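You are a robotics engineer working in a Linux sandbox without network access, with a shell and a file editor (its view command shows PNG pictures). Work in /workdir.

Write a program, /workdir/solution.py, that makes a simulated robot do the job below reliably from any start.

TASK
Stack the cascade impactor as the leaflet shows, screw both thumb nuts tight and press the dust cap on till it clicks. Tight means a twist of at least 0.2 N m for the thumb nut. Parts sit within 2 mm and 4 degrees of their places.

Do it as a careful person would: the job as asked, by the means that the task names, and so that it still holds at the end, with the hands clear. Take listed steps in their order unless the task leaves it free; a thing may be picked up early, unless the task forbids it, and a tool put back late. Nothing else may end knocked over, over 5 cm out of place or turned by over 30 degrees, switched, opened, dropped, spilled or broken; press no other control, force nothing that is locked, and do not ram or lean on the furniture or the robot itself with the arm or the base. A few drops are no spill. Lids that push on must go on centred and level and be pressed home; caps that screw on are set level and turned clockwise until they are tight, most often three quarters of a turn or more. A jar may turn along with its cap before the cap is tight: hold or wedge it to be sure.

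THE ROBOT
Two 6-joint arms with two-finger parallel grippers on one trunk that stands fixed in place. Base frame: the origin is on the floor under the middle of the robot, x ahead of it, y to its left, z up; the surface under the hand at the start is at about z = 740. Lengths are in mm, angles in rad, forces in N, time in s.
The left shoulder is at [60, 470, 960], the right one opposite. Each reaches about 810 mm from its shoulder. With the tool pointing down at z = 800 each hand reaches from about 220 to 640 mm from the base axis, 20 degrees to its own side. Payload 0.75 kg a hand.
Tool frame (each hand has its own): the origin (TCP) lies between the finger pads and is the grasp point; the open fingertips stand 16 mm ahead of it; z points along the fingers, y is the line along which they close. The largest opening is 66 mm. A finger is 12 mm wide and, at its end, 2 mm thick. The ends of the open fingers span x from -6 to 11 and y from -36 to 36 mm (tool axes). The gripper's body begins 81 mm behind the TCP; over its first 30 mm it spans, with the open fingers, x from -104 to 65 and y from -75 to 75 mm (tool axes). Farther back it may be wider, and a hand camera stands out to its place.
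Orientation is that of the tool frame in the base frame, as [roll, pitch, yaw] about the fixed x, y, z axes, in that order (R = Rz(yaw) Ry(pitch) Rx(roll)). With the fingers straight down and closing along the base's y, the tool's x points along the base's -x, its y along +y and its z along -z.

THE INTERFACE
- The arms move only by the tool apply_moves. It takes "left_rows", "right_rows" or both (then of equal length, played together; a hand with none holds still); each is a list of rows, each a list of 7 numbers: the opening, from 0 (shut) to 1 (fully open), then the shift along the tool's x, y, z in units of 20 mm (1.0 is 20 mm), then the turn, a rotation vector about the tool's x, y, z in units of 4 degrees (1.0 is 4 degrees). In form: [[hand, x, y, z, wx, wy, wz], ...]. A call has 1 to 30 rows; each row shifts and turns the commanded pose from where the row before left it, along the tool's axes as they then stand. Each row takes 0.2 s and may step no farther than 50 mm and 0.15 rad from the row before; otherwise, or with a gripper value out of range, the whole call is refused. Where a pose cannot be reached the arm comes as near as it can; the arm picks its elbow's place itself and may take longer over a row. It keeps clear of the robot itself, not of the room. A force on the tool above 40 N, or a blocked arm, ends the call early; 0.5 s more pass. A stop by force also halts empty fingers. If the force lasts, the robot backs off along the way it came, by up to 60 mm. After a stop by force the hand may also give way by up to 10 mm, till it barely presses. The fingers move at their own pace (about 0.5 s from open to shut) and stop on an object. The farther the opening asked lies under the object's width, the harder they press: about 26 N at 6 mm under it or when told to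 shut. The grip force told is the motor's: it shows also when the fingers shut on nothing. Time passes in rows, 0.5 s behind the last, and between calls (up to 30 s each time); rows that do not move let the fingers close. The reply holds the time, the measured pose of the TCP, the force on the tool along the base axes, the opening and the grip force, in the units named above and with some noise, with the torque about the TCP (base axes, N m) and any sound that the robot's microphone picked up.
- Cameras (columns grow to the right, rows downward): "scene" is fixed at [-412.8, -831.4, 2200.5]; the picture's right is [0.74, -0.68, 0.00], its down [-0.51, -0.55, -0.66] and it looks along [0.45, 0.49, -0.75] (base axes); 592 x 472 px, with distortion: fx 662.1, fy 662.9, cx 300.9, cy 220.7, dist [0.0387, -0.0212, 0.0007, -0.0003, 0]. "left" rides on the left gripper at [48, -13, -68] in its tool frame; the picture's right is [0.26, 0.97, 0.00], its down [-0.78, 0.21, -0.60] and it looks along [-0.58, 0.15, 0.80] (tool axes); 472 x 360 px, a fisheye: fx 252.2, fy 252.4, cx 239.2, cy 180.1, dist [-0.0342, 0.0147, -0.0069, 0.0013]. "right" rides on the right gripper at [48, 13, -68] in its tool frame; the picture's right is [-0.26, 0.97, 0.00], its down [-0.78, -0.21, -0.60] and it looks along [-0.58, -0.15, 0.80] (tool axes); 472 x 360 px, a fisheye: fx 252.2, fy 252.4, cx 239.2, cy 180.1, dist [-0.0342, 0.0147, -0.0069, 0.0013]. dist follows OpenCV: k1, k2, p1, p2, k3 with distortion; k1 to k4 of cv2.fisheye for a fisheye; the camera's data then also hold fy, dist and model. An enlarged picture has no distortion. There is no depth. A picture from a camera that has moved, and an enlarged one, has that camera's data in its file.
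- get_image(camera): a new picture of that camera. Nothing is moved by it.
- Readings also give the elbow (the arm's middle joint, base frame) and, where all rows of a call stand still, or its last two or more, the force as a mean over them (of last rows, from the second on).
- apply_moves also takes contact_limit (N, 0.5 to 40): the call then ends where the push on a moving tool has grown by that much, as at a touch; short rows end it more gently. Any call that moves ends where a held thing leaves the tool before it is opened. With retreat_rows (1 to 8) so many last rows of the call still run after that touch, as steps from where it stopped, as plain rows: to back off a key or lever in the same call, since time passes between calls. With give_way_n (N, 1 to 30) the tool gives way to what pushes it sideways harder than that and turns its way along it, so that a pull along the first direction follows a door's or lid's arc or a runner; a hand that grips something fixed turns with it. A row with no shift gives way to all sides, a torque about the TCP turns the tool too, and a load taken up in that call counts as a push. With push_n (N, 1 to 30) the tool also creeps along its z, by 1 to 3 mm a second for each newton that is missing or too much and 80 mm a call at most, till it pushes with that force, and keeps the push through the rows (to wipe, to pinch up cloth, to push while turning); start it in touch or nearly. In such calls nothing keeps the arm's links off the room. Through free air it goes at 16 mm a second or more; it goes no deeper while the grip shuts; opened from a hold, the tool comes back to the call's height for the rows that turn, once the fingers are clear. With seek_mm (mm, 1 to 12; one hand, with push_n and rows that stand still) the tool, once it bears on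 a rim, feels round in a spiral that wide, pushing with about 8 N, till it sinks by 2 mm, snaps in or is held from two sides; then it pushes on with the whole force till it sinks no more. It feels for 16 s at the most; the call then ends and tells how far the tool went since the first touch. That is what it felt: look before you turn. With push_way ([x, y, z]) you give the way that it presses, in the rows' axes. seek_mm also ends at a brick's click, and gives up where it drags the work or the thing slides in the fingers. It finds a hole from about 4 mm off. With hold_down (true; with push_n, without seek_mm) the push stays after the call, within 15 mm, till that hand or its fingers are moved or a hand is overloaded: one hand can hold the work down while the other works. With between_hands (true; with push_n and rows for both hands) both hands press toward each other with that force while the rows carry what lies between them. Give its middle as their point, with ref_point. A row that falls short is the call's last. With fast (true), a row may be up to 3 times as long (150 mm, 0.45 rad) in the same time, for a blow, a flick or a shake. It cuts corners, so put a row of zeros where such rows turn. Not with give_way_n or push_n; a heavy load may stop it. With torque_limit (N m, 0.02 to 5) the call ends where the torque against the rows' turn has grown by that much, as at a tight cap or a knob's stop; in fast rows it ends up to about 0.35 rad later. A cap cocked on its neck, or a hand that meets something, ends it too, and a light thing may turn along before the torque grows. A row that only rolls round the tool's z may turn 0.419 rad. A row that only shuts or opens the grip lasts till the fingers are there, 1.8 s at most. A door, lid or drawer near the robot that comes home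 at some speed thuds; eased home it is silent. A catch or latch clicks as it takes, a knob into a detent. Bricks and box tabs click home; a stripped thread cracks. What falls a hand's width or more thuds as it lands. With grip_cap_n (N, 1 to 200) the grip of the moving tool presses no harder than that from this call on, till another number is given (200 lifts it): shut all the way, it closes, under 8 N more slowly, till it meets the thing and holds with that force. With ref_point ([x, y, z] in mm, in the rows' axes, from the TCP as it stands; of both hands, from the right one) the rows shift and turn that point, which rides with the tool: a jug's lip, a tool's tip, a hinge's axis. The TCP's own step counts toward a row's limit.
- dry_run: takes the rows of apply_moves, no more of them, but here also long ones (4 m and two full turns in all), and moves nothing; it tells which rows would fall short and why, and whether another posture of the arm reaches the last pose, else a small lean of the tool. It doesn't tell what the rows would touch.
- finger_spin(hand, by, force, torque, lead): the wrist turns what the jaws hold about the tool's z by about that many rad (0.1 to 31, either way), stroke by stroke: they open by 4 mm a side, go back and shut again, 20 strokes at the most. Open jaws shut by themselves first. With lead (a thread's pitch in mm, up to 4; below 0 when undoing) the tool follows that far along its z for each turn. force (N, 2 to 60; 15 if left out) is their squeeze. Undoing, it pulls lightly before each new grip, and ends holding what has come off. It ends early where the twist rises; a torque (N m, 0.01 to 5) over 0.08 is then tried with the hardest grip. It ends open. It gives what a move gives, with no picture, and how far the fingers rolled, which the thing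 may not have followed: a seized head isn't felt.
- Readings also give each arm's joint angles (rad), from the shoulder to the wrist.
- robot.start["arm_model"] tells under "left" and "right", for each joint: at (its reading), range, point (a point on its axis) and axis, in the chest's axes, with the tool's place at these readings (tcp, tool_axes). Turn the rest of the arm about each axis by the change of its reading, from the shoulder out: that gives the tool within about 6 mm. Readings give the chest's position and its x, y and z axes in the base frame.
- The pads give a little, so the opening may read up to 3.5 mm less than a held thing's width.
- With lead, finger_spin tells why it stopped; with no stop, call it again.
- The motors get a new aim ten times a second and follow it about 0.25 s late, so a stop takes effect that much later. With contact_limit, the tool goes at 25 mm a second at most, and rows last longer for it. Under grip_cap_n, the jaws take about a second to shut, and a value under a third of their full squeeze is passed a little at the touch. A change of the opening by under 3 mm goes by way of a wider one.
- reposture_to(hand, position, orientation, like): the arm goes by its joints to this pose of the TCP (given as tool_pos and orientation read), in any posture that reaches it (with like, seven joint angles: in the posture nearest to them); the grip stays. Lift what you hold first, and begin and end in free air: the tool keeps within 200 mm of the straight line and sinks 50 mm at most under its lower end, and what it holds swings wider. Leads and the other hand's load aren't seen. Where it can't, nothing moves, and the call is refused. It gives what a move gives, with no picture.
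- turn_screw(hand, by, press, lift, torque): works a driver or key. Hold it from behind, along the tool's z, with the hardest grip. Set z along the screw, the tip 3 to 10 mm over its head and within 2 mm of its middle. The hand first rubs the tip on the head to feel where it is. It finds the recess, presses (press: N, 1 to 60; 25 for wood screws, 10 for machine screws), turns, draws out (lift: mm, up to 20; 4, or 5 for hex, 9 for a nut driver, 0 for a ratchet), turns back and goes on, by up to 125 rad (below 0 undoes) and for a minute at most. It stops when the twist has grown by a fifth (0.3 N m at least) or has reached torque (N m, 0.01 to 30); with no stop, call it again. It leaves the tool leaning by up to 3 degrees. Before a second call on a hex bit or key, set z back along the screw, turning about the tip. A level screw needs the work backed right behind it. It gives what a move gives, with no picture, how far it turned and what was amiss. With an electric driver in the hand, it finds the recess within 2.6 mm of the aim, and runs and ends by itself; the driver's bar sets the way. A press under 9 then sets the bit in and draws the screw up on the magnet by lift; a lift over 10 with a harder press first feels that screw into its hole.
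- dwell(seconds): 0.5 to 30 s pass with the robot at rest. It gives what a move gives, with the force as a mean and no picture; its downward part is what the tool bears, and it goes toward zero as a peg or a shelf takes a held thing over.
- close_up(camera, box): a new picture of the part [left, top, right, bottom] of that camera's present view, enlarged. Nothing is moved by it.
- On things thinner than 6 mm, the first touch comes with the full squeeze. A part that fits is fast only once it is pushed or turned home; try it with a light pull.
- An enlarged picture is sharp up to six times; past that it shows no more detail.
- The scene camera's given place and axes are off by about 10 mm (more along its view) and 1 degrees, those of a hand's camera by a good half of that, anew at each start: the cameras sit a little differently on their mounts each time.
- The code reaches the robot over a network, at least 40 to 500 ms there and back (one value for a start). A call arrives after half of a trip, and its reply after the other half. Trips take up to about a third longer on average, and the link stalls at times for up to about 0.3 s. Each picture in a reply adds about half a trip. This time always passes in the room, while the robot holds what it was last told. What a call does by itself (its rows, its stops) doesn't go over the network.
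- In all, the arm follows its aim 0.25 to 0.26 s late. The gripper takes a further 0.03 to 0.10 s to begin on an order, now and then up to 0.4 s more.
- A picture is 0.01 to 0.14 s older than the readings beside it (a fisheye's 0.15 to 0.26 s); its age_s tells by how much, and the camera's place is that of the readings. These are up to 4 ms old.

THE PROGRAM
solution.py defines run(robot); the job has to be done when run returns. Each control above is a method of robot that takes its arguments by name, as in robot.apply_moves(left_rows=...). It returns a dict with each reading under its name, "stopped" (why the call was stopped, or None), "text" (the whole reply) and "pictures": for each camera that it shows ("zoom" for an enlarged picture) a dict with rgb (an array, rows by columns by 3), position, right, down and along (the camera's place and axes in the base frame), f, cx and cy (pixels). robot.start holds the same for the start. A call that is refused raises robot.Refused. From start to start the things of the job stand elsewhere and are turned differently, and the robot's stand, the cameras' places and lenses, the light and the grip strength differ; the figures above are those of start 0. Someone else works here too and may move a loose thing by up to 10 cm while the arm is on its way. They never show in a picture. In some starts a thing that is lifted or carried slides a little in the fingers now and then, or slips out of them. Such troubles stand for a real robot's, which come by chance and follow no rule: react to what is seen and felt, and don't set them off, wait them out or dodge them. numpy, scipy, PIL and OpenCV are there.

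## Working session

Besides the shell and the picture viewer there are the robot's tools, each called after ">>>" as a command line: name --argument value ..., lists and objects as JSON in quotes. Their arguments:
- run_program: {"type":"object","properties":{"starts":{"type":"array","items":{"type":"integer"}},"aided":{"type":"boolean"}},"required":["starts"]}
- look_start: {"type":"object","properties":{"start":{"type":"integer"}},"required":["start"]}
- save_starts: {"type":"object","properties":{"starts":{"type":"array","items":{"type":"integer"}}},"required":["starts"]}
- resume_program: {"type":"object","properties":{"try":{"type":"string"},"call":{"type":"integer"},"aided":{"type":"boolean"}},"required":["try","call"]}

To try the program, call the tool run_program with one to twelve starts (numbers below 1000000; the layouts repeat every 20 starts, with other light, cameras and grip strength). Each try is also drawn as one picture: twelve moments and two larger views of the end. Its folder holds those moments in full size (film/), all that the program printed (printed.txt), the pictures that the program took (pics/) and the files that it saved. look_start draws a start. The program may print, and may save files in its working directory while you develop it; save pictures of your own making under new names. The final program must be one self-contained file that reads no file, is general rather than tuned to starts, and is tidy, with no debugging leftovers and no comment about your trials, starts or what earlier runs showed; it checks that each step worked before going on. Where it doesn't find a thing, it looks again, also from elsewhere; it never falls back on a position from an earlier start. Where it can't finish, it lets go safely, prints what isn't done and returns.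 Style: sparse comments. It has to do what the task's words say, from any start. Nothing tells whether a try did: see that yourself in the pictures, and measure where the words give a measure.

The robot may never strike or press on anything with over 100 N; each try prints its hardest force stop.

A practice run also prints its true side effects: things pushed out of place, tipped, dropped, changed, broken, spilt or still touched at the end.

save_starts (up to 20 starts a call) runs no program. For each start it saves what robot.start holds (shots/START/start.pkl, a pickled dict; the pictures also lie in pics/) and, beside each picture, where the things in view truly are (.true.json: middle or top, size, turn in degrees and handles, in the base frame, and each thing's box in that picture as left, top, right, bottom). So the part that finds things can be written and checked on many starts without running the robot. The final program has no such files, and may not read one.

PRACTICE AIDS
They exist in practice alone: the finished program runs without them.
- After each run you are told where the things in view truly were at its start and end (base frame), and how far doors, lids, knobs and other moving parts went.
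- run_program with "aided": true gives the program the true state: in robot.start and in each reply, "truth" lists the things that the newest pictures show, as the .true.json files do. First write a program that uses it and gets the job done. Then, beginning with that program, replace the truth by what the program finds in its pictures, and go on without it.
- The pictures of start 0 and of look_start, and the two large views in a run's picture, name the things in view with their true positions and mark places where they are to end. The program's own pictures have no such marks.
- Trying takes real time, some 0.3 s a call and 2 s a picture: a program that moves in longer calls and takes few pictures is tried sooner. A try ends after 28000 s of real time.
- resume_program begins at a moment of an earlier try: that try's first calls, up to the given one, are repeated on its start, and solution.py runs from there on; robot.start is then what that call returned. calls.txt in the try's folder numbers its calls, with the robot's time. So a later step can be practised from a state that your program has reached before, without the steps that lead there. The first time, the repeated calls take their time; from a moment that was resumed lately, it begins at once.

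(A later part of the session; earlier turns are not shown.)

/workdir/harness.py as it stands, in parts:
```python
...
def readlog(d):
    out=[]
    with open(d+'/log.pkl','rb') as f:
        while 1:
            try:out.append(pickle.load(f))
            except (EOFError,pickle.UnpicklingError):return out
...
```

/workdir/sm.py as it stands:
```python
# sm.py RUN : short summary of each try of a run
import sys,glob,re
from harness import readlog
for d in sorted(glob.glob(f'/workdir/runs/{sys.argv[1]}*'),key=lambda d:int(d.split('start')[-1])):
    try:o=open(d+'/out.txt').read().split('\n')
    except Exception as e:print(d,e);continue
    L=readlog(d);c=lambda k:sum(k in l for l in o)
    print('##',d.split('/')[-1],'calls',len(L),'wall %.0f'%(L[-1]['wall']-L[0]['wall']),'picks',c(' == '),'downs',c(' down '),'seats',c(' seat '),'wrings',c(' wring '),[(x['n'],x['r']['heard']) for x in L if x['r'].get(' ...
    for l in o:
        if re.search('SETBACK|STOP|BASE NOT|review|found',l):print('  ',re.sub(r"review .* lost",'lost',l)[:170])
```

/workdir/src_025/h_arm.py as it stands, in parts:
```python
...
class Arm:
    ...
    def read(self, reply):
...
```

>>> run_program --starts '[11,13,14,16,37,32,28,29,23,1000,1107,1209]' --aided true

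```text
start 11: the program ran to its end; ended at 2082 s after 977 calls; force stops 0; side effects: none; picture: runs/025_start11/film.png
truly, at the start (base frame, mm): impactor base middle [393.0, -24.0, 834.0], turned -71.0 degrees; filter holder middle [420.0, -346.0, 748.0], turned 27.0 degrees; collection plate middle [461.0, -164.0, 748.0], turned 71.0 degrees; jet stage middle [281.0, 342.0, 749.0], turned 134.0 degrees; collection plate middle [314.0, 229.0, 748.0], turned 177.0 degrees; jet stage middle [302.0, -179.0, 749.0], turned -111.0 degrees; collection plate middle [275.0, 140.0, 748.0], turned 116.0 degrees; jet stage middle [580.0, 258.0, 749.0], turned 139.0 degrees; collection plate middle [371.0, 123.0, 748.0], turned 112.0 degrees; jet stage middle [521.0, -281.0, 749.0], turned -92.0 degrees; inlet cone middle [467.0, 134.0, 767.0], turned -87.0 degrees; yoke bar middle [263.0, 24.0, 744.0], turned 84.0 degrees; thumb nut middle [592.0, -300.0, 747.0], turned 115.0 degrees; thumb nut middle [425.0, -238.0, 747.0], turned 24.0 degrees; dust cap middle [257.0, -332.0, 748.0], turned 165.0 degrees; leaflet middle [583.0, -30.0, 888.0], turned -90.0 degrees
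truly, at the end (base frame, mm): impactor base middle [394.0, -25.0, 834.0], turned -71.0 degrees; filter holder middle [394.0, -25.0, 783.0], turned 76.0 degrees; collection plate middle [394.0, -25.0, 794.0], turned 89.0 degrees; jet stage middle [394.0, -25.0, 806.0], turned 70.0 degrees; collection plate middle [393.0, -25.0, 844.0], turned 105.0 degrees; jet stage middle [393.0, -25.0, 831.0], turned -10.0 degrees; collection plate middle [393.0, -25.0, 869.0], turned 42.0 degrees; jet stage middle [393.0, -25.0, 856.0], turned 128.0 degrees; collection plate middle [394.0, -25.0, 819.0], turned 102.0 degrees; jet stage middle [393.0, -25.0, 881.0], turned -24.0 degrees; inlet cone middle [393.0, -25.0, 913.0], turned -97.0 degrees; yoke bar middle [394.0, -25.0, 913.0], turned 108.0 degrees; thumb nut middle [410.0, -71.0, 925.0], turned 123.0 degrees; thumb nut middle [379.0, 20.0, 925.0], turned 27.0 degrees; dust cap middle [393.0, -25.0, 938.0], turned -47.0 degrees
Setback: the blue stage is not where it was
Setback: left arm: stopped in row 10 (left hand): the held thing left the tool; the commanded pose is now the measured one
The impactor is stacked, both nuts are tight and the cap is on.

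start 13: the program ran to its end; ended at 2125 s after 990 calls; force stops 0; side effects: none; picture: runs/025_start13/film.png
truly, at the start (base frame, mm): impactor base middle [410.0, 20.0, 834.0], turned -90.0 degrees; filter holder middle [447.0, -222.0, 748.0], turned 15.0 degrees; collection plate middle [335.0, -272.0, 748.0], turned 35.0 degrees; jet stage middle [529.0, 314.0, 749.0], turned -139.0 degrees; collection plate middle [418.0, 238.0, 748.0], turned -135.0 degrees; jet stage middle [285.0, -121.0, 749.0], turned 81.0 degrees; collection plate middle [391.0, 157.0, 748.0], turned 6.0 degrees; jet stage middle [282.0, 240.0, 749.0], turned 23.0 degrees; collection plate middle [369.0, 333.0, 748.0], turned -74.0 degrees; jet stage middle [440.0, -105.0, 749.0], turned 164.0 degrees; inlet cone middle [462.0, 154.0, 767.0], turned -99.0 degrees; yoke bar middle [292.0, 11.0, 744.0], turned -59.0 degrees; thumb nut middle [488.0, -11.0, 747.0], turned -38.0 degrees; thumb nut middle [380.0, -134.0, 747.0], turned 88.0 degrees; dust cap middle [313.0, -346.0, 748.0], turned -77.0 degrees; leaflet middle [583.0, 20.0, 888.0], turned -90.0 degrees
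truly, at the end (base frame, mm): impactor base middle [407.0, 33.0, 834.0], turned -95.0 degrees; filter holder middle [407.0, 33.0, 783.0], turned 30.0 degrees; collection plate middle [407.0, 33.0, 844.0], turned 97.0 degrees; jet stage middle [407.0, 33.0, 806.0], turned -173.0 degrees; collection plate middle [408.0, 33.0, 819.0], turned 180.0 degrees; jet stage middle [407.0, 32.0, 831.0], turned 156.0 degrees; collection plate middle [407.0, 33.0, 794.0], turned -20.0 degrees; jet stage middle [407.0, 33.0, 856.0], turned -75.0 degrees; collection plate middle [407.0, 33.0, 869.0], turned -131.0 degrees; jet stage middle [407.0, 33.0, 881.0], turned -169.0 degrees; inlet cone middle [407.0, 33.0, 913.0], turned -103.0 degrees; yoke bar middle [407.0, 33.0, 913.0], turned -95.0 degrees; thumb nut middle [403.0, -14.0, 925.0], turned 115.0 degrees; thumb nut middle [412.0, 81.0, 925.0], turned 83.0 degrees; dust cap middle [407.0, 33.0, 938.0], turned 20.0 degrees
Setback: the red stage is not where it was
The impactor is stacked, both nuts are tight and the cap is on.

start 14: the program ran to its end; ended at 2793 s after 1100 calls; force stops 0; side effects: none; picture: runs/025_start14/film.png
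truly, at the start (base frame, mm): impactor base middle [404.0, 26.0, 834.0], turned -56.0 degrees; filter holder middle [537.0, -419.0, 748.0], turned 146.0 degrees; collection plate middle [445.0, -219.0, 748.0], turned 2.0 degrees; jet stage middle [538.0, 175.0, 749.0], turned 171.0 degrees; collection plate middle [414.0, 166.0, 748.0], turned 102.0 degrees; jet stage middle [417.0, -317.0, 749.0], turned 36.0 degrees; collection plate middle [247.0, 61.0, 748.0], turned -8.0 degrees; jet stage middle [291.0, 248.0, 749.0], turned -130.0 degrees; collection plate middle [305.0, 156.0, 748.0], turned -102.0 degrees; jet stage middle [286.0, -259.0, 749.0], turned 28.0 degrees; inlet cone middle [492.0, 256.0, 767.0], turned -41.0 degrees; yoke bar middle [295.0, -80.0, 744.0], turned -90.0 degrees; thumb nut middle [241.0, -45.0, 747.0], turned 17.0 degrees; thumb nut middle [347.0, -126.0, 747.0], turned 58.0 degrees; dust cap middle [424.0, -92.0, 748.0], turned -164.0 degrees; leaflet middle [583.0, -80.0, 888.0], turned -90.0 degrees
truly, at the end (base frame, mm): impactor base middle [400.0, 26.0, 834.0], turned -61.0 degrees; filter holder middle [400.0, 26.0, 783.0], turned -166.0 degrees; collection plate middle [400.0, 26.0, 794.0], turned 41.0 degrees; jet stage middle [400.0, 26.0, 806.0], turned 124.0 degrees; collection plate middle [399.0, 26.0, 844.0], turned 117.0 degrees; jet stage middle [399.0, 26.0, 831.0], turned 106.0 degrees; collection plate middle [399.0, 26.0, 869.0], turned -34.0 degrees; jet stage middle [399.0, 26.0, 856.0], turned 176.0 degrees; collection plate middle [400.0, 26.0, 819.0], turned -142.0 degrees; jet stage middle [399.0, 26.0, 881.0], turned 137.0 degrees; inlet cone middle [400.0, 27.0, 913.0], turned -61.0 degrees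; yoke bar middle [400.0, 26.0, 913.0], turned -62.0 degrees; thumb nut middle [377.0, 69.0, 925.0], turned 93.0 degrees; thumb nut middle [423.0, -16.0, 925.0], turned 48.0 degrees; dust cap middle [400.0, 27.0, 938.0], turned -135.0 degrees; impinger head middle [322.0, 670.0, 803.0], turned -90.0 degrees
Setback: the filter holder is not where it was
Setback: right arm: stopped in row 10 (right hand): the held thing left the tool; the commanded pose is now the measured one
Setback: left arm: stopped in row 10 (left hand): the held thing left the tool; the commanded pose is now the measured one
The impactor is stacked, both nuts are tight and the cap is on.

start 16: the program ran to its end; ended at 2098 s after 1005 calls; force stops 0; side effects: none; picture: runs/025_start16/film.png
truly, at the start (base frame, mm): impactor base middle [423.0, -100.0, 834.0], turned 22.0 degrees; filter holder middle [476.0, -244.0, 748.0], turned -119.0 degrees; collection plate middle [442.0, 34.0, 748.0], turned -27.0 degrees; jet stage middle [610.0, 294.0, 749.0], turned 56.0 degrees; collection plate middle [464.0, 393.0, 748.0], turned -57.0 degrees; jet stage middle [298.0, -208.0, 749.0], turned 178.0 degrees; collection plate middle [482.0, 172.0, 748.0], turned -27.0 degrees; jet stage middle [375.0, 355.0, 749.0], turned 55.0 degrees; collection plate middle [318.0, 249.0, 748.0], turned 165.0 degrees; jet stage middle [419.0, -326.0, 749.0], turned -74.0 degrees; inlet cone middle [467.0, 266.0, 767.0], turned -31.0 degrees; yoke bar middle [354.0, 123.0, 744.0], turned 66.0 degrees; thumb nut middle [560.0, -295.0, 747.0], turned 62.0 degrees; thumb nut middle [318.0, -295.0, 747.0], turned 120.0 degrees; dust cap middle [292.0, -10.0, 748.0], turned -59.0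 degrees; leaflet middle [619.0, -42.0, 888.0], turned -86.0 degrees
truly, at the end (base frame, mm): impactor base middle [424.0, -98.0, 834.0], turned 20.0 degrees; filter holder middle [424.0, -98.0, 783.0], turned -118.0 degrees; collection plate middle [424.0, -98.0, 794.0], turned 24.0 degrees; jet stage middle [424.0, -98.0, 806.0], turned 4.0 degrees; collection plate middle [424.0, -98.0, 868.0], turned -80.0 degrees; jet stage middle [424.0, -98.0, 831.0], turned 148.0 degrees; collection plate middle [424.0, -98.0, 819.0], turned 12.0 degrees; jet stage middle [424.0, -98.0, 856.0], turned 42.0 degrees; collection plate middle [424.0, -98.0, 843.0], turned 178.0 degrees; jet stage middle [424.0, -98.0, 881.0], turned -77.0 degrees; inlet cone middle [424.0, -98.0, 913.0], turned -50.0 degrees; yoke bar middle [424.0, -98.0, 913.0], turned 20.0 degrees; thumb nut middle [468.0, -81.0, 925.0], turned -17.0 degrees; thumb nut middle [379.0, -115.0, 925.0], turned 93.0 degrees; dust cap middle [424.0, -98.0, 938.0], turned -80.0 degrees; head stand middle [285.0, 770.0, 788.0], turned 0.0 degrees
Setback: left arm: stopped in row 16 (left hand): the held thing left the tool; the commanded pose is now the measured one
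Setback: left arm: stopped in row 1 (left hand): the held thing left the tool; the commanded pose is now the measured one
The impactor is stacked, both nuts are tight and the cap is on.

start 37: the program ran to its end; ended at 1891 s after 986 calls; force stops 0; side effects: none; picture: runs/025_start37/film.png
truly, at the start (base frame, mm): impactor base middle [479.0, -62.0, 834.0], turned -92.0 degrees; filter holder middle [372.0, -202.0, 748.0], turned 49.0 degrees; collection plate middle [507.0, -219.0, 748.0], turned 78.0 degrees; jet stage middle [620.0, 255.0, 749.0], turned -151.0 degrees; collection plate middle [339.0, 225.0, 748.0], turned 77.0 degrees; jet stage middle [340.0, -312.0, 749.0], turned 16.0 degrees; collection plate middle [433.0, 116.0, 748.0], turned -168.0 degrees; jet stage middle [471.0, 249.0, 749.0], turned -72.0 degrees; collection plate middle [313.0, 139.0, 748.0], turned -37.0 degrees; jet stage middle [419.0, -330.0, 749.0], turned -76.0 degrees; inlet cone middle [540.0, 80.0, 767.0], turned -90.0 degrees; yoke bar middle [317.0, -84.0, 744.0], turned -90.0 degrees; thumb nut middle [395.0, 24.0, 747.0], turned -69.0 degrees; thumb nut middle [494.0, -445.0, 747.0], turned -89.0 degrees; dust cap middle [424.0, -488.0, 748.0], turned -14.0 degrees; leaflet middle [640.0, -70.0, 888.0], turned -90.0 degrees
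truly, at the end (base frame, mm): impactor base middle [471.0, -57.0, 834.0], turned -89.0 degrees; filter holder middle [472.0, -58.0, 783.0], turned 82.0 degrees; collection plate middle [472.0, -58.0, 794.0], turned 87.0 degrees; jet stage middle [472.0, -58.0, 806.0], turned -153.0 degrees; collection plate middle [472.0, -57.0, 869.0], turned 8.0 degrees; jet stage middle [472.0, -57.0, 831.0], turned 80.0 degrees; collection plate middle [472.0, -57.0, 819.0], turned 167.0 degrees; jet stage middle [472.0, -57.0, 856.0], turned -132.0 degrees; collection plate middle [472.0, -57.0, 844.0], turned -110.0 degrees; jet stage middle [472.0, -57.0, 881.0], turned -47.0 degrees; inlet cone middle [472.0, -57.0, 913.0], turned -101.0 degrees; yoke bar middle [471.0, -58.0, 913.0], turned -90.0 degrees; thumb nut middle [472.0, -105.0, 925.0], turned -95.0 degrees; thumb nut middle [471.0, -9.0, 925.0], turned -18.0 degrees; dust cap middle [472.0, -57.0, 938.0], turned 107.0 degrees; impinger head middle [372.0, 670.0, 803.0], turned -90.0 degrees
Setback: left arm: stopped in row 10 (left hand): the held thing left the tool; the commanded pose is now the measured one
The impactor is stacked, both nuts are tight and the cap is on.

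start 32: the program ran to its end; ended at 1790 s after 936 calls; force stops 0; side effects: none; picture: runs/025_start32/film.png
truly, at the start (base frame, mm): impactor base middle [423.0, -27.0, 834.0], turned 175.0 degrees; filter holder middle [288.0, -344.0, 748.0], turned 145.0 degrees; collection plate middle [441.0, -184.0, 748.0], turned -50.0 degrees; jet stage middle [476.0, 326.0, 749.0], turned 177.0 degrees; collection plate middle [415.0, 131.0, 748.0], turned -105.0 degrees; jet stage middle [311.0, 81.0, 749.0], turned -133.0 degrees; collection plate middle [393.0, 320.0, 748.0], turned -38.0 degrees; jet stage middle [367.0, 223.0, 749.0], turned -88.0 degrees; collection plate middle [302.0, 305.0, 748.0], turned -40.0 degrees; jet stage middle [427.0, -312.0, 749.0], turned 65.0 degrees; inlet cone middle [490.0, 130.0, 767.0], turned -90.0 degrees; yoke bar middle [304.0, -204.0, 744.0], turned -64.0 degrees; thumb nut middle [424.0, -423.0, 747.0], turned 11.0 degrees; thumb nut middle [536.0, -328.0, 747.0], turned 101.0 degrees; dust cap middle [285.0, -34.0, 748.0], turned 178.0 degrees; leaflet middle [583.0, -30.0, 888.0], turned -90.0 degrees
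truly, at the end (base frame, mm): impactor base middle [424.0, -34.0, 834.0], turned 170.0 degrees; filter holder middle [424.0, -33.0, 783.0], turned 95.0 degrees; collection plate middle [424.0, -33.0, 794.0], turned -25.0 degrees; jet stage middle [424.0, -33.0, 806.0], turned 164.0 degrees; collection plate middle [424.0, -33.0, 844.0], turned -104.0 degrees; jet stage middle [425.0, -33.0, 831.0], turned -131.0 degrees; collection plate middle [424.0, -33.0, 819.0], turned -28.0 degrees; jet stage middle [424.0, -33.0, 856.0], turned -57.0 degrees; collection plate middle [424.0, -33.0, 869.0], turned 0.0 degrees; jet stage middle [424.0, -33.0, 881.0], turned 76.0 degrees; inlet cone middle [424.0, -33.0, 913.0], turned -99.0 degrees; yoke bar middle [424.0, -33.0, 913.0], turned -10.0 degrees; thumb nut middle [471.0, -42.0, 925.0], turned 52.0 degrees; thumb nut middle [377.0, -25.0, 925.0], turned 76.0 degrees; dust cap middle [424.0, -33.0, 938.0], turned 150.0 degrees
The impactor is stacked, both nuts are tight and the cap is on.

start 28: the program ran to its end; ended at 2311 s after 991 calls; force stops 0; side effects: none; picture: runs/025_start28/film.png
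truly, at the start (base frame, mm): impactor base middle [415.0, -28.0, 834.0], turned 101.0 degrees; filter holder middle [582.0, -264.0, 748.0], turned -49.0 degrees; collection plate middle [482.0, -192.0, 748.0], turned -89.0 degrees; jet stage middle [554.0, 347.0, 749.0], turned -34.0 degrees; collection plate middle [457.0, 369.0, 748.0], turned 92.0 degrees; jet stage middle [328.0, -239.0, 749.0], turned 82.0 degrees; collection plate middle [368.0, 131.0, 748.0], turned 20.0 degrees; jet stage middle [334.0, 300.0, 749.0], turned -100.0 degrees; collection plate middle [284.0, 121.0, 748.0], turned 151.0 degrees; jet stage middle [409.0, -191.0, 749.0], turned 157.0 degrees; inlet cone middle [482.0, 193.0, 767.0], turned -89.0 degrees; yoke bar middle [302.0, 2.0, 744.0], turned -106.0 degrees; thumb nut middle [253.0, -321.0, 747.0], turned -164.0 degrees; thumb nut middle [335.0, -144.0, 747.0], turned 68.0 degrees; dust cap middle [457.0, -386.0, 748.0], turned 154.0 degrees; leaflet middle [583.0, 20.0, 888.0], turned -90.0 degrees
truly, at the end (base frame, mm): impactor base middle [415.0, -26.0, 834.0], turned 102.0 degrees; filter holder middle [416.0, -27.0, 783.0], turned -48.0 degrees; collection plate middle [414.0, -27.0, 844.0], turned -69.0 degrees; jet stage middle [415.0, -28.0, 806.0], turned -43.0 degrees; collection plate middle [416.0, -27.0, 794.0], turned 34.0 degrees; jet stage middle [415.0, -27.0, 831.0], turned 156.0 degrees; collection plate middle [415.0, -27.0, 819.0], turned -7.0 degrees; jet stage middle [414.0, -27.0, 856.0], turned -171.0 degrees; collection plate middle [414.0, -27.0, 869.0], turned 81.0 degrees; jet stage middle [414.0, -27.0, 881.0], turned 175.0 degrees; inlet cone middle [414.0, -27.0, 913.0], turned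 -120.0 degrees; yoke bar middle [415.0, -27.0, 913.0], turned -79.0 degrees; thumb nut middle [425.0, -73.0, 925.0], turned 96.0 degrees; thumb nut middle [406.0, 21.0, 925.0], turned -80.0 degrees; dust cap middle [414.0, -27.0, 938.0], turned -115.0 degrees; head stand middle [235.0, 770.0, 788.0], turned 0.0 degrees
The impactor is stacked, both nuts are tight and the cap is on.

start 29: the program ran to its end; ended at 2146 s after 939 calls; force stops 0; side effects: none; picture: runs/025_start29/film.png
truly, at the start (base frame, mm): impactor base middle [403.0, -23.0, 834.0], turned 99.0 degrees; filter holder middle [418.0, -409.0, 748.0], turned -99.0 degrees; collection plate middle [301.0, -298.0, 748.0], turned -72.0 degrees; jet stage middle [505.0, 287.0, 749.0], turned -154.0 degrees; collection plate middle [450.0, 178.0, 748.0], turned 16.0 degrees; jet stage middle [307.0, -205.0, 749.0], turned -166.0 degrees; collection plate middle [395.0, 99.0, 748.0], turned -94.0 degrees; jet stage middle [377.0, 266.0, 749.0], turned -59.0 degrees; collection plate middle [281.0, 32.0, 748.0], turned -119.0 degrees; jet stage middle [387.0, -221.0, 749.0], turned 3.0 degrees; inlet cone middle [471.0, -196.0, 767.0], turned 5.0 degrees; yoke bar middle [288.0, -85.0, 744.0], turned -122.0 degrees; thumb nut middle [387.0, -322.0, 747.0], turned 166.0 degrees; thumb nut middle [463.0, -268.0, 747.0], turned 116.0 degrees; dust cap middle [436.0, -140.0, 748.0], turned -169.0 degrees; leaflet middle [583.0, -30.0, 888.0], turned -90.0 degrees
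truly, at the end (base frame, mm): impactor base middle [404.0, -25.0, 834.0], turned 98.0 degrees; filter holder middle [404.0, -24.0, 783.0], turned -6.0 degrees; collection plate middle [403.0, -25.0, 844.0], turned 15.0 degrees; jet stage middle [403.0, -25.0, 806.0], turned 174.0 degrees; collection plate middle [404.0, -24.0, 794.0], turned 3.0 degrees; jet stage middle [403.0, -25.0, 831.0], turned -78.0 degrees; collection plate middle [403.0, -25.0, 819.0], turned -86.0 degrees; jet stage middle [403.0, -25.0, 856.0], turned -112.0 degrees; collection plate middle [403.0, -25.0, 869.0], turned -170.0 degrees; jet stage middle [403.0, -26.0, 881.0], turned 33.0 degrees; inlet cone middle [403.0, -26.0, 913.0], turned 32.0 degrees; yoke bar middle [403.0, -25.0, 913.0], turned -82.0 degrees; thumb nut middle [410.0, -72.0, 925.0], turned 144.0 degrees; thumb nut middle [397.0, 23.0, 925.0], turned 166.0 degrees; dust cap middle [403.0, -26.0, 938.0], turned -171.0 degrees; impinger head middle [322.0, 720.0, 803.0], turned -90.0 degrees
Setback: the filter holder is not where it was
The impactor is stacked, both nuts are tight and the cap is on.

start 23: the program ran to its end; ended at 1930 s after 945 calls; force stops 0; side effects: none; picture: runs/025_start23/film.png
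truly, at the start (base frame, mm): impactor base middle [434.0, -97.0, 834.0], turned -90.0 degrees; filter holder middle [401.0, -299.0, 748.0], turned -162.0 degrees; collection plate middle [428.0, 25.0, 748.0], turned -83.0 degrees; jet stage middle [537.0, 184.0, 749.0], turned -93.0 degrees; collection plate middle [332.0, -31.0, 748.0], turned -97.0 degrees; jet stage middle [366.0, -460.0, 749.0], turned 37.0 degrees; collection plate middle [431.0, 161.0, 748.0], turned -117.0 degrees; jet stage middle [307.0, 269.0, 749.0], turned 5.0 degrees; collection plate middle [258.0, 61.0, 748.0], turned -5.0 degrees; jet stage middle [313.0, -179.0, 749.0], turned -157.0 degrees; inlet cone middle [296.0, 146.0, 767.0], turned 85.0 degrees; yoke bar middle [254.0, -52.0, 744.0], turned -85.0 degrees; thumb nut middle [542.0, -341.0, 747.0], turned -9.0 degrees; thumb nut middle [336.0, -252.0, 747.0], turned 65.0 degrees; dust cap middle [487.0, -236.0, 748.0], turned -111.0 degrees; leaflet middle [586.0, -81.0, 888.0], turned -89.0 degrees
truly, at the end (base frame, mm): impactor base middle [431.0, -93.0, 834.0], turned -91.0 degrees; filter holder middle [432.0, -93.0, 783.0], turned -104.0 degrees; collection plate middle [432.0, -93.0, 843.0], turned -60.0 degrees; jet stage middle [432.0, -94.0, 806.0], turned -153.0 degrees; collection plate middle [432.0, -93.0, 794.0], turned -68.0 degrees; jet stage middle [432.0, -94.0, 831.0], turned 96.0 degrees; collection plate middle [432.0, -94.0, 819.0], turned -174.0 degrees; jet stage middle [432.0, -93.0, 856.0], turned -50.0 degrees; collection plate middle [431.0, -93.0, 868.0], turned -19.0 degrees; jet stage middle [431.0, -93.0, 881.0], turned -81.0 degrees; inlet cone middle [430.0, -93.0, 913.0], turned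 -7.0 degrees; yoke bar middle [431.0, -93.0, 913.0], turned -92.0 degrees; thumb nut middle [430.0, -141.0, 925.0], turned -8.0 degrees; thumb nut middle [432.0, -45.0, 925.0], turned 136.0 degrees; dust cap middle [430.0, -93.0, 938.0], turned -92.0 degrees
Setback: the collection plate is not where it was
The impactor is stacked, both nuts are tight and the cap is on.

start 1000: the program ran to its end; ended at 1013 s after 397 calls; force stops 0; side effects: none; picture: runs/025_start1000/film.png
truly, at the start (base frame, mm): impactor base middle [441.0, 63.0, 834.0], turned -88.0 degrees; filter holder middle [566.0, -339.0, 748.0], turned -139.0 degrees; collection plate middle [363.0, -236.0, 748.0], turned 32.0 degrees; jet stage middle [497.0, 300.0, 749.0], turned -19.0 degrees; collection plate middle [438.0, 184.0, 748.0], turned -95.0 degrees; jet stage middle [296.0, -61.0, 749.0], turned -5.0 degrees; collection plate middle [270.0, 242.0, 748.0], turned -176.0 degrees; jet stage middle [339.0, 203.0, 749.0], turned -87.0 degrees; collection plate middle [302.0, 73.0, 748.0], turned 170.0 degrees; jet stage middle [376.0, -347.0, 749.0], turned 7.0 degrees; inlet cone middle [402.0, 333.0, 767.0], turned -3.0 degrees; yoke bar middle [410.0, -119.0, 744.0], turned -37.0 degrees; thumb nut middle [490.0, -417.0, 747.0], turned 107.0 degrees; thumb nut middle [264.0, -233.0, 747.0], turned 155.0 degrees; dust cap middle [454.0, -216.0, 748.0], turned 80.0 degrees; leaflet middle [575.0, -32.0, 888.0], turned -89.0 degrees
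truly, at the end (base frame, mm): impactor base middle [441.0, 63.0, 834.0], turned -88.0 degrees; filter holder middle [566.0, -339.0, 748.0], turned -139.0 degrees; collection plate middle [363.0, -236.0, 748.0], turned 32.0 degrees; jet stage middle [460.0, 261.0, 749.0], turned -63.0 degrees; collection plate middle [438.0, 184.0, 748.0], turned -95.0 degrees; jet stage middle [296.0, -61.0, 749.0], turned -5.0 degrees; collection plate middle [270.0, 242.0, 748.0], turned -176.0 degrees; jet stage middle [339.0, 203.0, 749.0], turned -87.0 degrees; collection plate middle [302.0, 73.0, 748.0], turned 170.0 degrees; jet stage middle [376.0, -347.0, 749.0], turned 7.0 degrees; inlet cone middle [402.0, 333.0, 767.0], turned -3.0 degrees; yoke bar middle [410.0, -119.0, 744.0], turned -37.0 degrees; thumb nut middle [490.0, -417.0, 747.0], turned 107.0 degrees; thumb nut middle [284.0, -303.0, 747.0], turned -105.0 degrees; dust cap middle [454.0, -216.0, 748.0], turned 80.0 degrees; impinger head middle [322.0, 720.0, 803.0], turned -90.0 degrees
Setback: the thumb nut is not where it was
Setback: the thumb nut is not where it was
Setback: the thumb nut is not between the fingers
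Setback: the fingers missed the thumb nut
Setback: the fingers missed the thumb nut

start 1107: the program ran to its end; ended at 1025 s after 394 calls; force stops 0; side effects: none; picture: runs/025_start1107/film.png
truly, at the start (base frame, mm): impactor base middle [422.0, 72.0, 834.0], turned -9.0 degrees; filter holder middle [405.0, -168.0, 748.0], turned -96.0 degrees; collection plate middle [449.0, -53.0, 748.0], turned -163.0 degrees; jet stage middle [426.0, 292.0, 749.0], turned 49.0 degrees; collection plate middle [455.0, 396.0, 748.0], turned -30.0 degrees; jet stage middle [412.0, -285.0, 749.0], turned 165.0 degrees; collection plate middle [353.0, 419.0, 748.0], turned -87.0 degrees; jet stage middle [420.0, 209.0, 749.0], turned -173.0 degrees; collection plate middle [345.0, 213.0, 748.0], turned 170.0 degrees; jet stage middle [509.0, -257.0, 749.0], turned 41.0 degrees; inlet cone middle [282.0, 296.0, 767.0], turned -127.0 degrees; yoke bar middle [252.0, 95.0, 744.0], turned -93.0 degrees; thumb nut middle [341.0, -184.0, 747.0], turned -125.0 degrees; thumb nut middle [274.0, -227.0, 747.0], turned -143.0 degrees; dust cap middle [372.0, -76.0, 748.0], turned 70.0 degrees; leaflet middle [574.0, 94.0, 888.0], turned -90.0 degrees
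truly, at the end (base frame, mm): impactor base middle [422.0, 72.0, 834.0], turned -9.0 degrees; filter holder middle [405.0, -168.0, 748.0], turned -96.0 degrees; collection plate middle [381.0, -76.0, 748.0], turned 52.0 degrees; jet stage middle [426.0, 292.0, 749.0], turned 49.0 degrees; collection plate middle [455.0, 396.0, 748.0], turned -30.0 degrees; jet stage middle [412.0, -285.0, 749.0], turned 165.0 degrees; collection plate middle [353.0, 419.0, 748.0], turned -87.0 degrees; jet stage middle [420.0, 209.0, 749.0], turned -173.0 degrees; collection plate middle [345.0, 213.0, 748.0], turned 170.0 degrees; jet stage middle [509.0, -257.0, 749.0], turned 41.0 degrees; inlet cone middle [282.0, 296.0, 767.0], turned -127.0 degrees; yoke bar middle [252.0, 95.0, 744.0], turned -93.0 degrees; thumb nut middle [341.0, -184.0, 747.0], turned -125.0 degrees; thumb nut middle [274.0, -227.0, 747.0], turned -143.0 degrees; dust cap middle [305.0, -15.0, 748.0], turned 53.0 degrees
Setback: the dust cap is not where it was
Setback: the collection plate is not where it was

start 1209: the program ran to its end; ended at 488 s after 202 calls; force stops 0; side effects: none; picture: runs/025_start1209/film.png
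truly, at the start (base frame, mm): impactor base middle [403.0, -23.0, 834.0], turned 99.0 degrees; filter holder middle [418.0, -409.0, 748.0], turned -99.0 degrees; collection plate middle [301.0, -298.0, 748.0], turned -72.0 degrees; jet stage middle [505.0, 287.0, 749.0], turned -154.0 degrees; collection plate middle [450.0, 178.0, 748.0], turned 16.0 degrees; jet stage middle [307.0, -205.0, 749.0], turned -166.0 degrees; collection plate middle [395.0, 99.0, 748.0], turned -94.0 degrees; jet stage middle [377.0, 266.0, 749.0], turned -59.0 degrees; collection plate middle [281.0, 32.0, 748.0], turned -119.0 degrees; jet stage middle [387.0, -221.0, 749.0], turned 3.0 degrees; inlet cone middle [471.0, -196.0, 767.0], turned 5.0 degrees; yoke bar middle [288.0, -85.0, 744.0], turned -122.0 degrees; thumb nut middle [387.0, -322.0, 747.0], turned 166.0 degrees; thumb nut middle [463.0, -268.0, 747.0], turned 116.0 degrees; dust cap middle [436.0, -140.0, 748.0], turned -169.0 degrees; leaflet middle [583.0, -30.0, 888.0], turned -90.0 degrees
truly, at the end (base frame, mm): impactor base middle [403.0, -23.0, 834.0], turned 99.0 degrees; filter holder middle [443.0, -368.0, 748.0], turned 61.0 degrees; collection plate middle [301.0, -298.0, 748.0], turned -72.0 degrees; jet stage middle [505.0, 287.0, 749.0], turned -154.0 degrees; collection plate middle [450.0, 178.0, 748.0], turned 16.0 degrees; jet stage middle [307.0, -205.0, 749.0], turned -166.0 degrees; collection plate middle [395.0, 99.0, 748.0], turned -94.0 degrees; jet stage middle [377.0, 266.0, 749.0], turned -59.0 degrees; collection plate middle [281.0, 32.0, 748.0], turned -119.0 degrees; jet stage middle [387.0, -221.0, 749.0], turned 3.0 degrees; inlet cone middle [293.0, 151.0, 767.0], turned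 -127.0 degrees; yoke bar middle [288.0, -85.0, 744.0], turned -122.0 degrees; thumb nut middle [387.0, -322.0, 747.0], turned 166.0 degrees; thumb nut middle [463.0, -268.0, 747.0], turned 116.0 degrees; dust cap middle [436.0, -140.0, 748.0], turned -169.0 degrees; impinger head middle [322.0, 720.0, 803.0], turned -90.0 degrees
```

```bash
cd /workdir && export OMP_NUM_THREADS=1 && python sm.py 025 2>&1 | cut -c1-230
```

```text
## 025_start11 calls 978 wall 3290 picks 18 downs 15 seats 14 wrings 4 [(944, 'snap')]
   88 SETBACK the blue stage is not where it was
   121 lost ['blue stage', 'dust cap', 'base']
   121 found [('blue stage', True, 6, 0, array([379.6, 321.7,   0.1])), ('dust cap', True, 3, 0, array([ 261.7, -334.6,   -0. ])), ('base', True, 11, 0, array([397.9, -24.5,
   227 SETBACK left arm: stopped in row 10 (left hand): the held thing left the tool; the commanded pose is now the measured one
   259 lost ['yellow stage', 'base']
   259 found [('yellow stage', True, 8, 180, array([577.3, 316. ,   0.1])), ('base', True, 10, 0, array([398.5, -25.6, -71. ]))]
## 025_start13 calls 991 wall 3379 picks 15 downs 18 seats 14 wrings 4 [(922, 'snap')]
   238 SETBACK the red stage is not where it was
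   271 lost ['red stage', 'base']
   271 found [('red stage', True, 10, 0, array([ 448.3, -165.6,    0. ])), ('base', True, 12, 0, array([414.3,  20.2, -89.9]))]
## 025_start14 calls 1101 wall 3876 picks 19 downs 15 seats 14 wrings 4 [(1026, 'snap')]
   31 SETBACK the filter holder is not where it was
   63 lost ['filter holder', 'base']
   63 found [('filter holder', True, 6, 0, array([ 561.4, -491.4,    0. ])), ('base', True, 12, 0, array([409.4,  29.4, -55.2]))]
   74 SETBACK right arm: stopped in row 10 (right hand): the held thing left the tool; the commanded pose is now the measured one
   106 lost ['filter holder', 'base']
   106 found [('filter holder', True, 4, 0, array([ 556.1, -442.6,    0. ])), ('base', True, 10, 0, array([409.7,  29.1, -55.2]))]
   397 SETBACK left arm: stopped in row 10 (left hand): the held thing left the tool; the commanded pose is now the measured one
   430 lost ['yoke bar', 'base']
   430 found [('yoke bar', True, 6, 0, array([304.6, -78.4,  90.5])), ('base', True, 12, 0, array([408.8,  29.8, -56. ]))]
## 025_start16 calls 1006 wall 3220 picks 24 downs 16 seats 14 wrings 4 [(993, 'snap')]
   114 SETBACK left arm: stopped in row 16 (left hand): the held thing left the tool; the commanded pose is now the measured one
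   146 lost ['blue stage', 'base']
   146 found [('blue stage', True, 10, 180, array([468.4, 212. ,  -0. ])), ('base', True, 12, 0, array([418.4, -97.3,  21.9]))]
   163 SETBACK left arm: stopped in row 1 (left hand): the held thing left the tool; the commanded pose is now the measured one
   195 lost ['blue stage', 'base']
   195 found [('blue stage', True, 8, 180, array([467.1, 209.7,  -0. ])), ('base', True, 11, 0, array([418., -98.,  22.]))]
## 025_start23 calls 946 wall 3064 picks 19 downs 18 seats 15 wrings 4 [(933, 'snap')]
   64 SETBACK the collection plate is not where it was
   97 lost ['base', 'collection plate']
   97 found [('base', True, 12, 0, array([439.9, -95.7, -90.7])), ('collection plate', True, 12, 0, array([492.2,  12.1,   0. ]))]
   460 BASE NOT SEEN
## 025_start28 calls 992 wall 3498 picks 14 downs 15 seats 14 wrings 4 [(930, 'snap')]
## 025_start29 calls 940 wall 3342 picks 16 downs 15 seats 14 wrings 4 [(914, 'snap')]
   31 SETBACK the filter holder is not where it was
   63 lost ['filter holder', 'base']
   63 found [('filter holder', True, 5, 0, array([ 349.2, -407.1,   -0. ])), ('base', True, 12, 0, array([397.5, -22.3, -80.6]))]
## 025_start32 calls 937 wall 2857 picks 15 downs 16 seats 15 wrings 4 [(887, 'snap')]
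## 025_start37 calls 987 wall 3037 picks 15 downs 16 seats 14 wrings 4 [(975, 'snap')]
   89 SETBACK left arm: stopped in row 10 (left hand): the held thing left the tool; the commanded pose is now the measured one
   121 lost ['blue stage', 'dust cap', 'base']
   121 found [('blue stage', True, 9, 0, array([621.9, 253.2,   0. ])), ('dust cap', True, 4, 0, array([ 420.3, -491.8,    0. ])), ('base', True, 12, 0, array([477. , -64.9,
## 025_start1000 calls 398 wall 1003 picks 12 downs 0 seats 0 wrings 0 []
   31 SETBACK the thumb nut is not where it was
   63 lost ['base', 'thumb nut']
   63 found [('base', True, 12, 0, array([442. ,  61.1, -87.7])), ('thumb nut', True, 1, 0, array([ 230. , -286.1,    0. ]))]
   66 SETBACK the thumb nut is not where it was
   98 lost ['base', 'thumb nut']
   98 found [('base', True, 10, 0, array([441.7,  61. , -87.8])), ('thumb nut', True, 7, 0, array([ 226.8, -300.8,   -0. ]))]
   150 lost ['base', 'thumb nut']
   150 found [('base', True, 12, 0, array([441.2,  61.1, -87.9])), ('thumb nut', True, 4, 46, array([ 282.4, -298.9,    0.9]))]
   158 SETBACK the thumb nut is not between the fingers
   191 lost ['base', 'thumb nut']
   191 found [('base', True, 12, 0, array([440. ,  59.2, -88. ])), ('thumb nut', True, 3, 90, array([ 279.9, -303.1, -178.4]))]
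   198 SETBACK the fingers missed the thumb nut
   230 lost ['base']
   230 found [('base', True, 10, 0, array([440. ,  59.7, -87.9]))]
   238 SETBACK the fingers missed the thumb nut
   270 lost ['base', 'thumb nut']
   270 found [('base', True, 12, 0, array([439.9,  59.7, -87.9])), ('thumb nut', True, 6, 90, array([ 280.3, -301.5,   97.5]))]
   338 lost ['blue stage', 'base', 'thumb nut']
   338 found [('blue stage', True, 9, 90, array([457.5, 260.9,  43.2])), ('base', True, 12, 0, array([440.5,  59.3, -88. ])), ('thumb nut', True, 4, 0, array([ 281.3, -305.3
   393 lost ['blue stage', 'base', 'thumb nut']
   393 found [('blue stage', True, 7, 180, array([461.6, 258.1,   0. ])), ('base', True, 10, 0, array([440.5,  59.2, -88. ])), ('thumb nut', True, 6, 0, array([ 281.2, -305.
## 025_start1107 calls 395 wall 1038 picks 12 downs 0 seats 0 wrings 0 []
   82 lost ['dust cap', 'base']
   82 found [('dust cap', True, 7, 90, array([359.6, -80. , -44.1])), ('base', True, 12, 0, array([419.4,  67.6,  -9. ]))]
   89 SETBACK the dust cap is not where it was
   121 lost ['dust cap', 'base']
   121 found [('dust cap', True, 7, 90, array([295.2, -28.1, 143.5])), ('base', True, 10, 0, array([419.4,  67.5,  -8.8]))]
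   175 lost ['dust cap', 'base']
   175 found [('dust cap', True, 8, 0, array([302.1, -19.5,   0. ])), ('base', True, 11, 0, array([419.3,  67.6,  -8.9]))]
   227 lost ['dust cap', 'base', 'collection plate']
   227 found [('dust cap', True, 8, 0, array([302.1, -19.2,  -0. ])), ('base', True, 12, 0, array([419.3,  67.5,  -9.1])), ('collection plate', True, 7, 0, array([381.1, -99
   253 SETBACK the collection plate is not where it was
   286 lost ['dust cap', 'base', 'collection plate']
   286 found [('dust cap', True, 7, 0, array([302.1, -19.4,  -0.1])), ('base', True, 10, 0, array([419.5,  67.5,  -8.8])), ('collection plate', True, 8, 0, array([ 412.7, -1
   357 lost ['dust cap', 'base', 'collection plate']
   357 found [('dust cap', True, 8, 0, array([302.4, -20. ,   0. ])), ('base', True, 11, 0, array([419.4,  66.9,  -8.9])), ('collection plate', True, 10, 180, array([380.3, 
## 025_start1209 calls 203 wall 544 picks 4 downs 0 seats 0 wrings 0 []
   79 lost ['base', 'inlet cone']
   79 found [('base', True, 11, 0, array([397.3, -13.9, -80.4])), ('inlet cone', True, 6, 114, array([279.2, 152.5, -89.8]))]
   153 lost ['filter holder', 'base', 'inlet cone']
   153 found [('filter holder', True, 5, 90, array([ 440.2, -360.1,   90. ])), ('base', True, 10, 0, array([397.1, -14.1, -80.3])), ('inlet cone', True, 7, 0, array([283.6, 
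   202 lost ['filter holder', 'base', 'inlet cone']
   202 found [('filter holder', True, 7, 0, array([ 440.2, -358.1,    0. ])), ('base', True, 12, 0, array([396.9, -15.1, -80.3])), ('inlet cone', True, 6, 0, array([283.3, 1
```

```bash
cd /workdir && export OMP_NUM_THREADS=1 && cat > tmp/drop.py <<'E'
import sys,glob;sys.path[:0]=['/workdir/src','/workdir']
from harness import *
import numpy as np
for d in sorted(glob.glob(f'runs/{sys.argv[1]}*')):
    o=open(d+'/out.txt').read().split('\n');ks=[int(l.split()[0]) for l in o if 'held thing left' in l]
    if not ks:continue
    L=readlog(d)
    for k in ks:
        print('##',d,k)
        for l in o:
            if l and k-14<=int(l.split()[0])<=k and any(w in l for w in ('==','at grip','load')):print('   ',l[:200])
        side=list(L[k]['kw'])[0][:-5]
        for x in L[k-3:k+2]:
            r=x['r'];print('  ',x['n'],x['name'],len(x['kw'].get(side+'_rows',[])),r['time_s'],r[side+'_tool_pos'],r[side+'_finger_gap'],r[side+'_finger_force'],r[side+'_ft_force'])
E
python tmp/drop.py 025
```

```text
## runs/025_start11 227
    215 load [0.42, 0.63, 0.49] [ 1.2  0.1  1.2 -0.   0.   0. ] 54.0
    217 == yellow stage left [10.8  2.3  4.4] [ 0.  14.  57.   0.  17.8]
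    223 at grip [ 0.2 -0.3  0.6 -4.3  2.   2.1]
    226 load [0.59, 0.58, 0.49] [-0.1  0.3 -0.8 -0.2 -0.1  0.2] 48.5
   224 apply_moves 2 507.5 [574.3, 231.9, 767.5] 48.5 17.9 [0.8, -0.3, 0.5]
   225 apply_moves 10 510.2 [572.4, 234.4, 800.8] 48.5 18.1 [-0.2, 0.9, -0.6]Traceback (most recent call last):
  File "/workdir/tmp/drop.py", line 14, in <module>
    r=x['r'];print('  ',x['n'],x['name'],len(x['kw'].get(side+'_rows',[])),r['time_s'],r[side+'_tool_pos'],r[side+'_finger_gap'],r[side+'_finger_force'],r[side+'_ft_force'])
                                                                           ~^^^^^^^^^^
KeyError: 'time_s'
```

```bash
cd /workdir && export OMP_NUM_THREADS=1 && sed -i "s/for x in L\[k-3:k+2\]:/for x in [x for x in L[k-3:k+2] if 'time_s' in x['r']]:/" tmp/drop.py && python tmp/drop.py 025;  python tmp/drop.py 024
```

```text
## runs/025_start11 227
    215 load [0.42, 0.63, 0.49] [ 1.2  0.1  1.2 -0.   0.   0. ] 54.0
    217 == yellow stage left [10.8  2.3  4.4] [ 0.  14.  57.   0.  17.8]
    223 at grip [ 0.2 -0.3  0.6 -4.3  2.   2.1]
    226 load [0.59, 0.58, 0.49] [-0.1  0.3 -0.8 -0.2 -0.1  0.2] 48.5
   224 apply_moves 2 507.5 [574.3, 231.9, 767.5] 48.5 17.9 [0.8, -0.3, 0.5]
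   225 apply_moves 10 510.2 [572.4, 234.4, 800.8] 48.5 18.1 [-0.2, 0.9, -0.6]
   227 apply_moves 30 516.5 [531.4, 235.1, 861.4] 40.0 0.1 [-2.9, 2.0, 2.1]
   228 apply_moves 2 517.5 [531.8, 234.8, 861.6] 40.0 0.0 [-3.9, 1.2, 1.9]
## runs/025_start14 74
    64 == filter holder right [6.8 1.  4.6] [-30.   34.8  57.    0.    0.5]
    70 at grip [0.7 0.2 0.5 1.5 0.5 3.3]
    73 load [0.58, 0.58, 0.56] [-0.8  0.  -0.9 -0.1 -0.7  0.2] 48.8
   71 apply_moves 2 198.7 [555.0, -495.0, 769.2] 48.8 28.6 [1.0, 1.1, 0.2]
   72 apply_moves 10 201.6 [552.7, -496.7, 802.5] 48.8 28.4 [-1.7, -0.4, -1.3]
   74 apply_moves 30 205.8 [525.2, -404.9, 806.7] 40.0 0.2 [-2.8, -1.6, 2.1]
   75 apply_moves 0 207.1 [525.6, -404.7, 806.8] 40.0 0.3 [-2.9, -0.9, 1.9]
## runs/025_start14 397
    385 load [0.77, 0.77, 0.77] [-0.2  0.9  0.9 -0.   0.6  0. ] 54.0
    387 == yoke bar left [3.3 0.1 2.7] [270.8 -55.5  12.    0.    0.2]
    395 at grip [ 0.5  0.2  0.4 -0.  -1.4 -4.4]
   394 apply_moves 5 990.6 [295.3, -80.0, 760.0] 42.0 0.0 [3.0, -7.3, -0.4]
   395 apply_moves 5 992.5 [295.9, -80.1, 761.5] 42.0 0.1 [0.3, -1.0, -0.5]
   396 apply_moves 2 994.1 [296.1, -80.6, 761.6] 25.5 30.9 [1.6, -3.5, 0.5]
   397 apply_moves 10 996.9 [296.2, -79.3, 795.2] 16.0 0.0 [-1.8, 2.0, 0.5]
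   398 apply_moves 2 998.2 [296.3, -79.4, 795.2] 16.0 0.1 [-1.3, 2.1, 0.2]
## runs/025_start16 114
    102 == blue stage left [2.3 0.7 0.5] [ -60.  -130.    45.     0.     2.7]
    110 at grip [-0.4 -0.2 -0.4 -3.6 -0.4  0.4]
    113 load [0.73, 0.73, 0.7] [-0.1  0.1 -0.   0.2 -0.1 -0.2] 49.0
   111 apply_moves 2 243.7 [603.2, 298.2, 759.7] 49.0 25.3 [1.9, -0.8, 0.7]
   112 apply_moves 10 246.3 [603.0, 297.8, 794.6] 49.0 24.9 [3.3, 0.1, -1.5]
   114 apply_moves 24 250.8 [391.0, 177.2, 808.0] 40.0 0.1 [-2.5, 1.5, 0.9]
   115 apply_moves 2 251.8 [391.2, 177.1, 808.2] 40.0 0.0 [-2.7, 0.7, -0.6]
## runs/025_start16 163
    150 == blue stage left [1.  0.1 0.2] [-70.  -90.    0.    0.    0.2]
    159 at grip [-0.8  0.3 -0.   2.7  3.   1.9]
    162 load [0.23, 0.28, 0.34] [ -0.7  -6.2  -4.7   0.1 -24.1   0. ] 40.0
   160 apply_moves 2 362.3 [472.4, 208.9, 761.9] 48.5 23.6 [-2.3, 0.2, 0.0]
   161 apply_moves 10 364.9 [472.9, 209.0, 797.2] 40.0 0.0 [1.7, -1.6, -0.6]
   163 apply_moves 21 366.3 [473.4, 208.7, 797.2] 40.0 0.0 [1.9, -2.3, 0.6]
   164 apply_moves 2 367.3 [473.3, 208.8, 797.2] 40.0 0.1 [2.2, -1.6, -0.8]
## runs/025_start37 89
    76 load [0.51, 0.51, 0.51] [ 0.3 -0.2 -0.3  0.2  0.2 -0.3] 54.1
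    80 == blue stage left [6.2 1.2 3.8] [20.  -2.6 57.   0.   2. ]
    87 at grip [ 0.3 -0.1  0.3 -3.9 -1.  -1.3]
   86 apply_moves 5 183.9 [613.8, 242.1, 763.7] 66.0 0.1 [3.9, -3.0, -3.0]
   87 apply_moves 5 185.5 [614.0, 242.2, 764.7] 66.0 0.0 [4.1, -1.9, -1.6]
   88 apply_moves 2 186.6 [614.0, 242.6, 765.1] 48.5 22.2 [3.0, -1.5, 0.1]
   89 apply_moves 10 189.2 [613.4, 242.9, 801.9] 40.0 0.2 [-2.4, 1.0, 0.0]
   90 apply_moves 2 190.2 [613.5, 242.9, 802.0] 40.0 0.0 [-0.5, 0.6, -0.3]
## runs/024_start11 362
    349 load [0.41, 0.65, 0.65] [ 1.8 -0.1  3.4 -0.2  0.1  0.4] 29.6
    352 == thumb nut right [2.1 0.2 1. ] [-90.  288.2   0.    0.    0.1]
    360 at grip [-1.1 -0.3 -0.1 -0.  -0.   2.5]
   359 apply_moves 5 779.5 [427.4, -243.9, 760.6] 42.5 0.0 [-0.6, -0.5, -1.3]
   360 apply_moves 5 781.2 [425.2, -245.0, 759.5] 42.5 0.1 [-2.1, -1.6, -0.8]
   361 apply_moves 2 782.4 [425.7, -245.0, 760.0] 25.9 19.2 [0.9, 0.5, 0.3]
   362 apply_moves 10 785.4 [426.9, -244.0, 796.2] 16.6 0.1 [-0.6, -0.3, 1.5]
   363 apply_moves 0 786.4 [426.9, -244.0, 796.2] 16.6 0.0 [-0.5, 0.8, 0.7]
```

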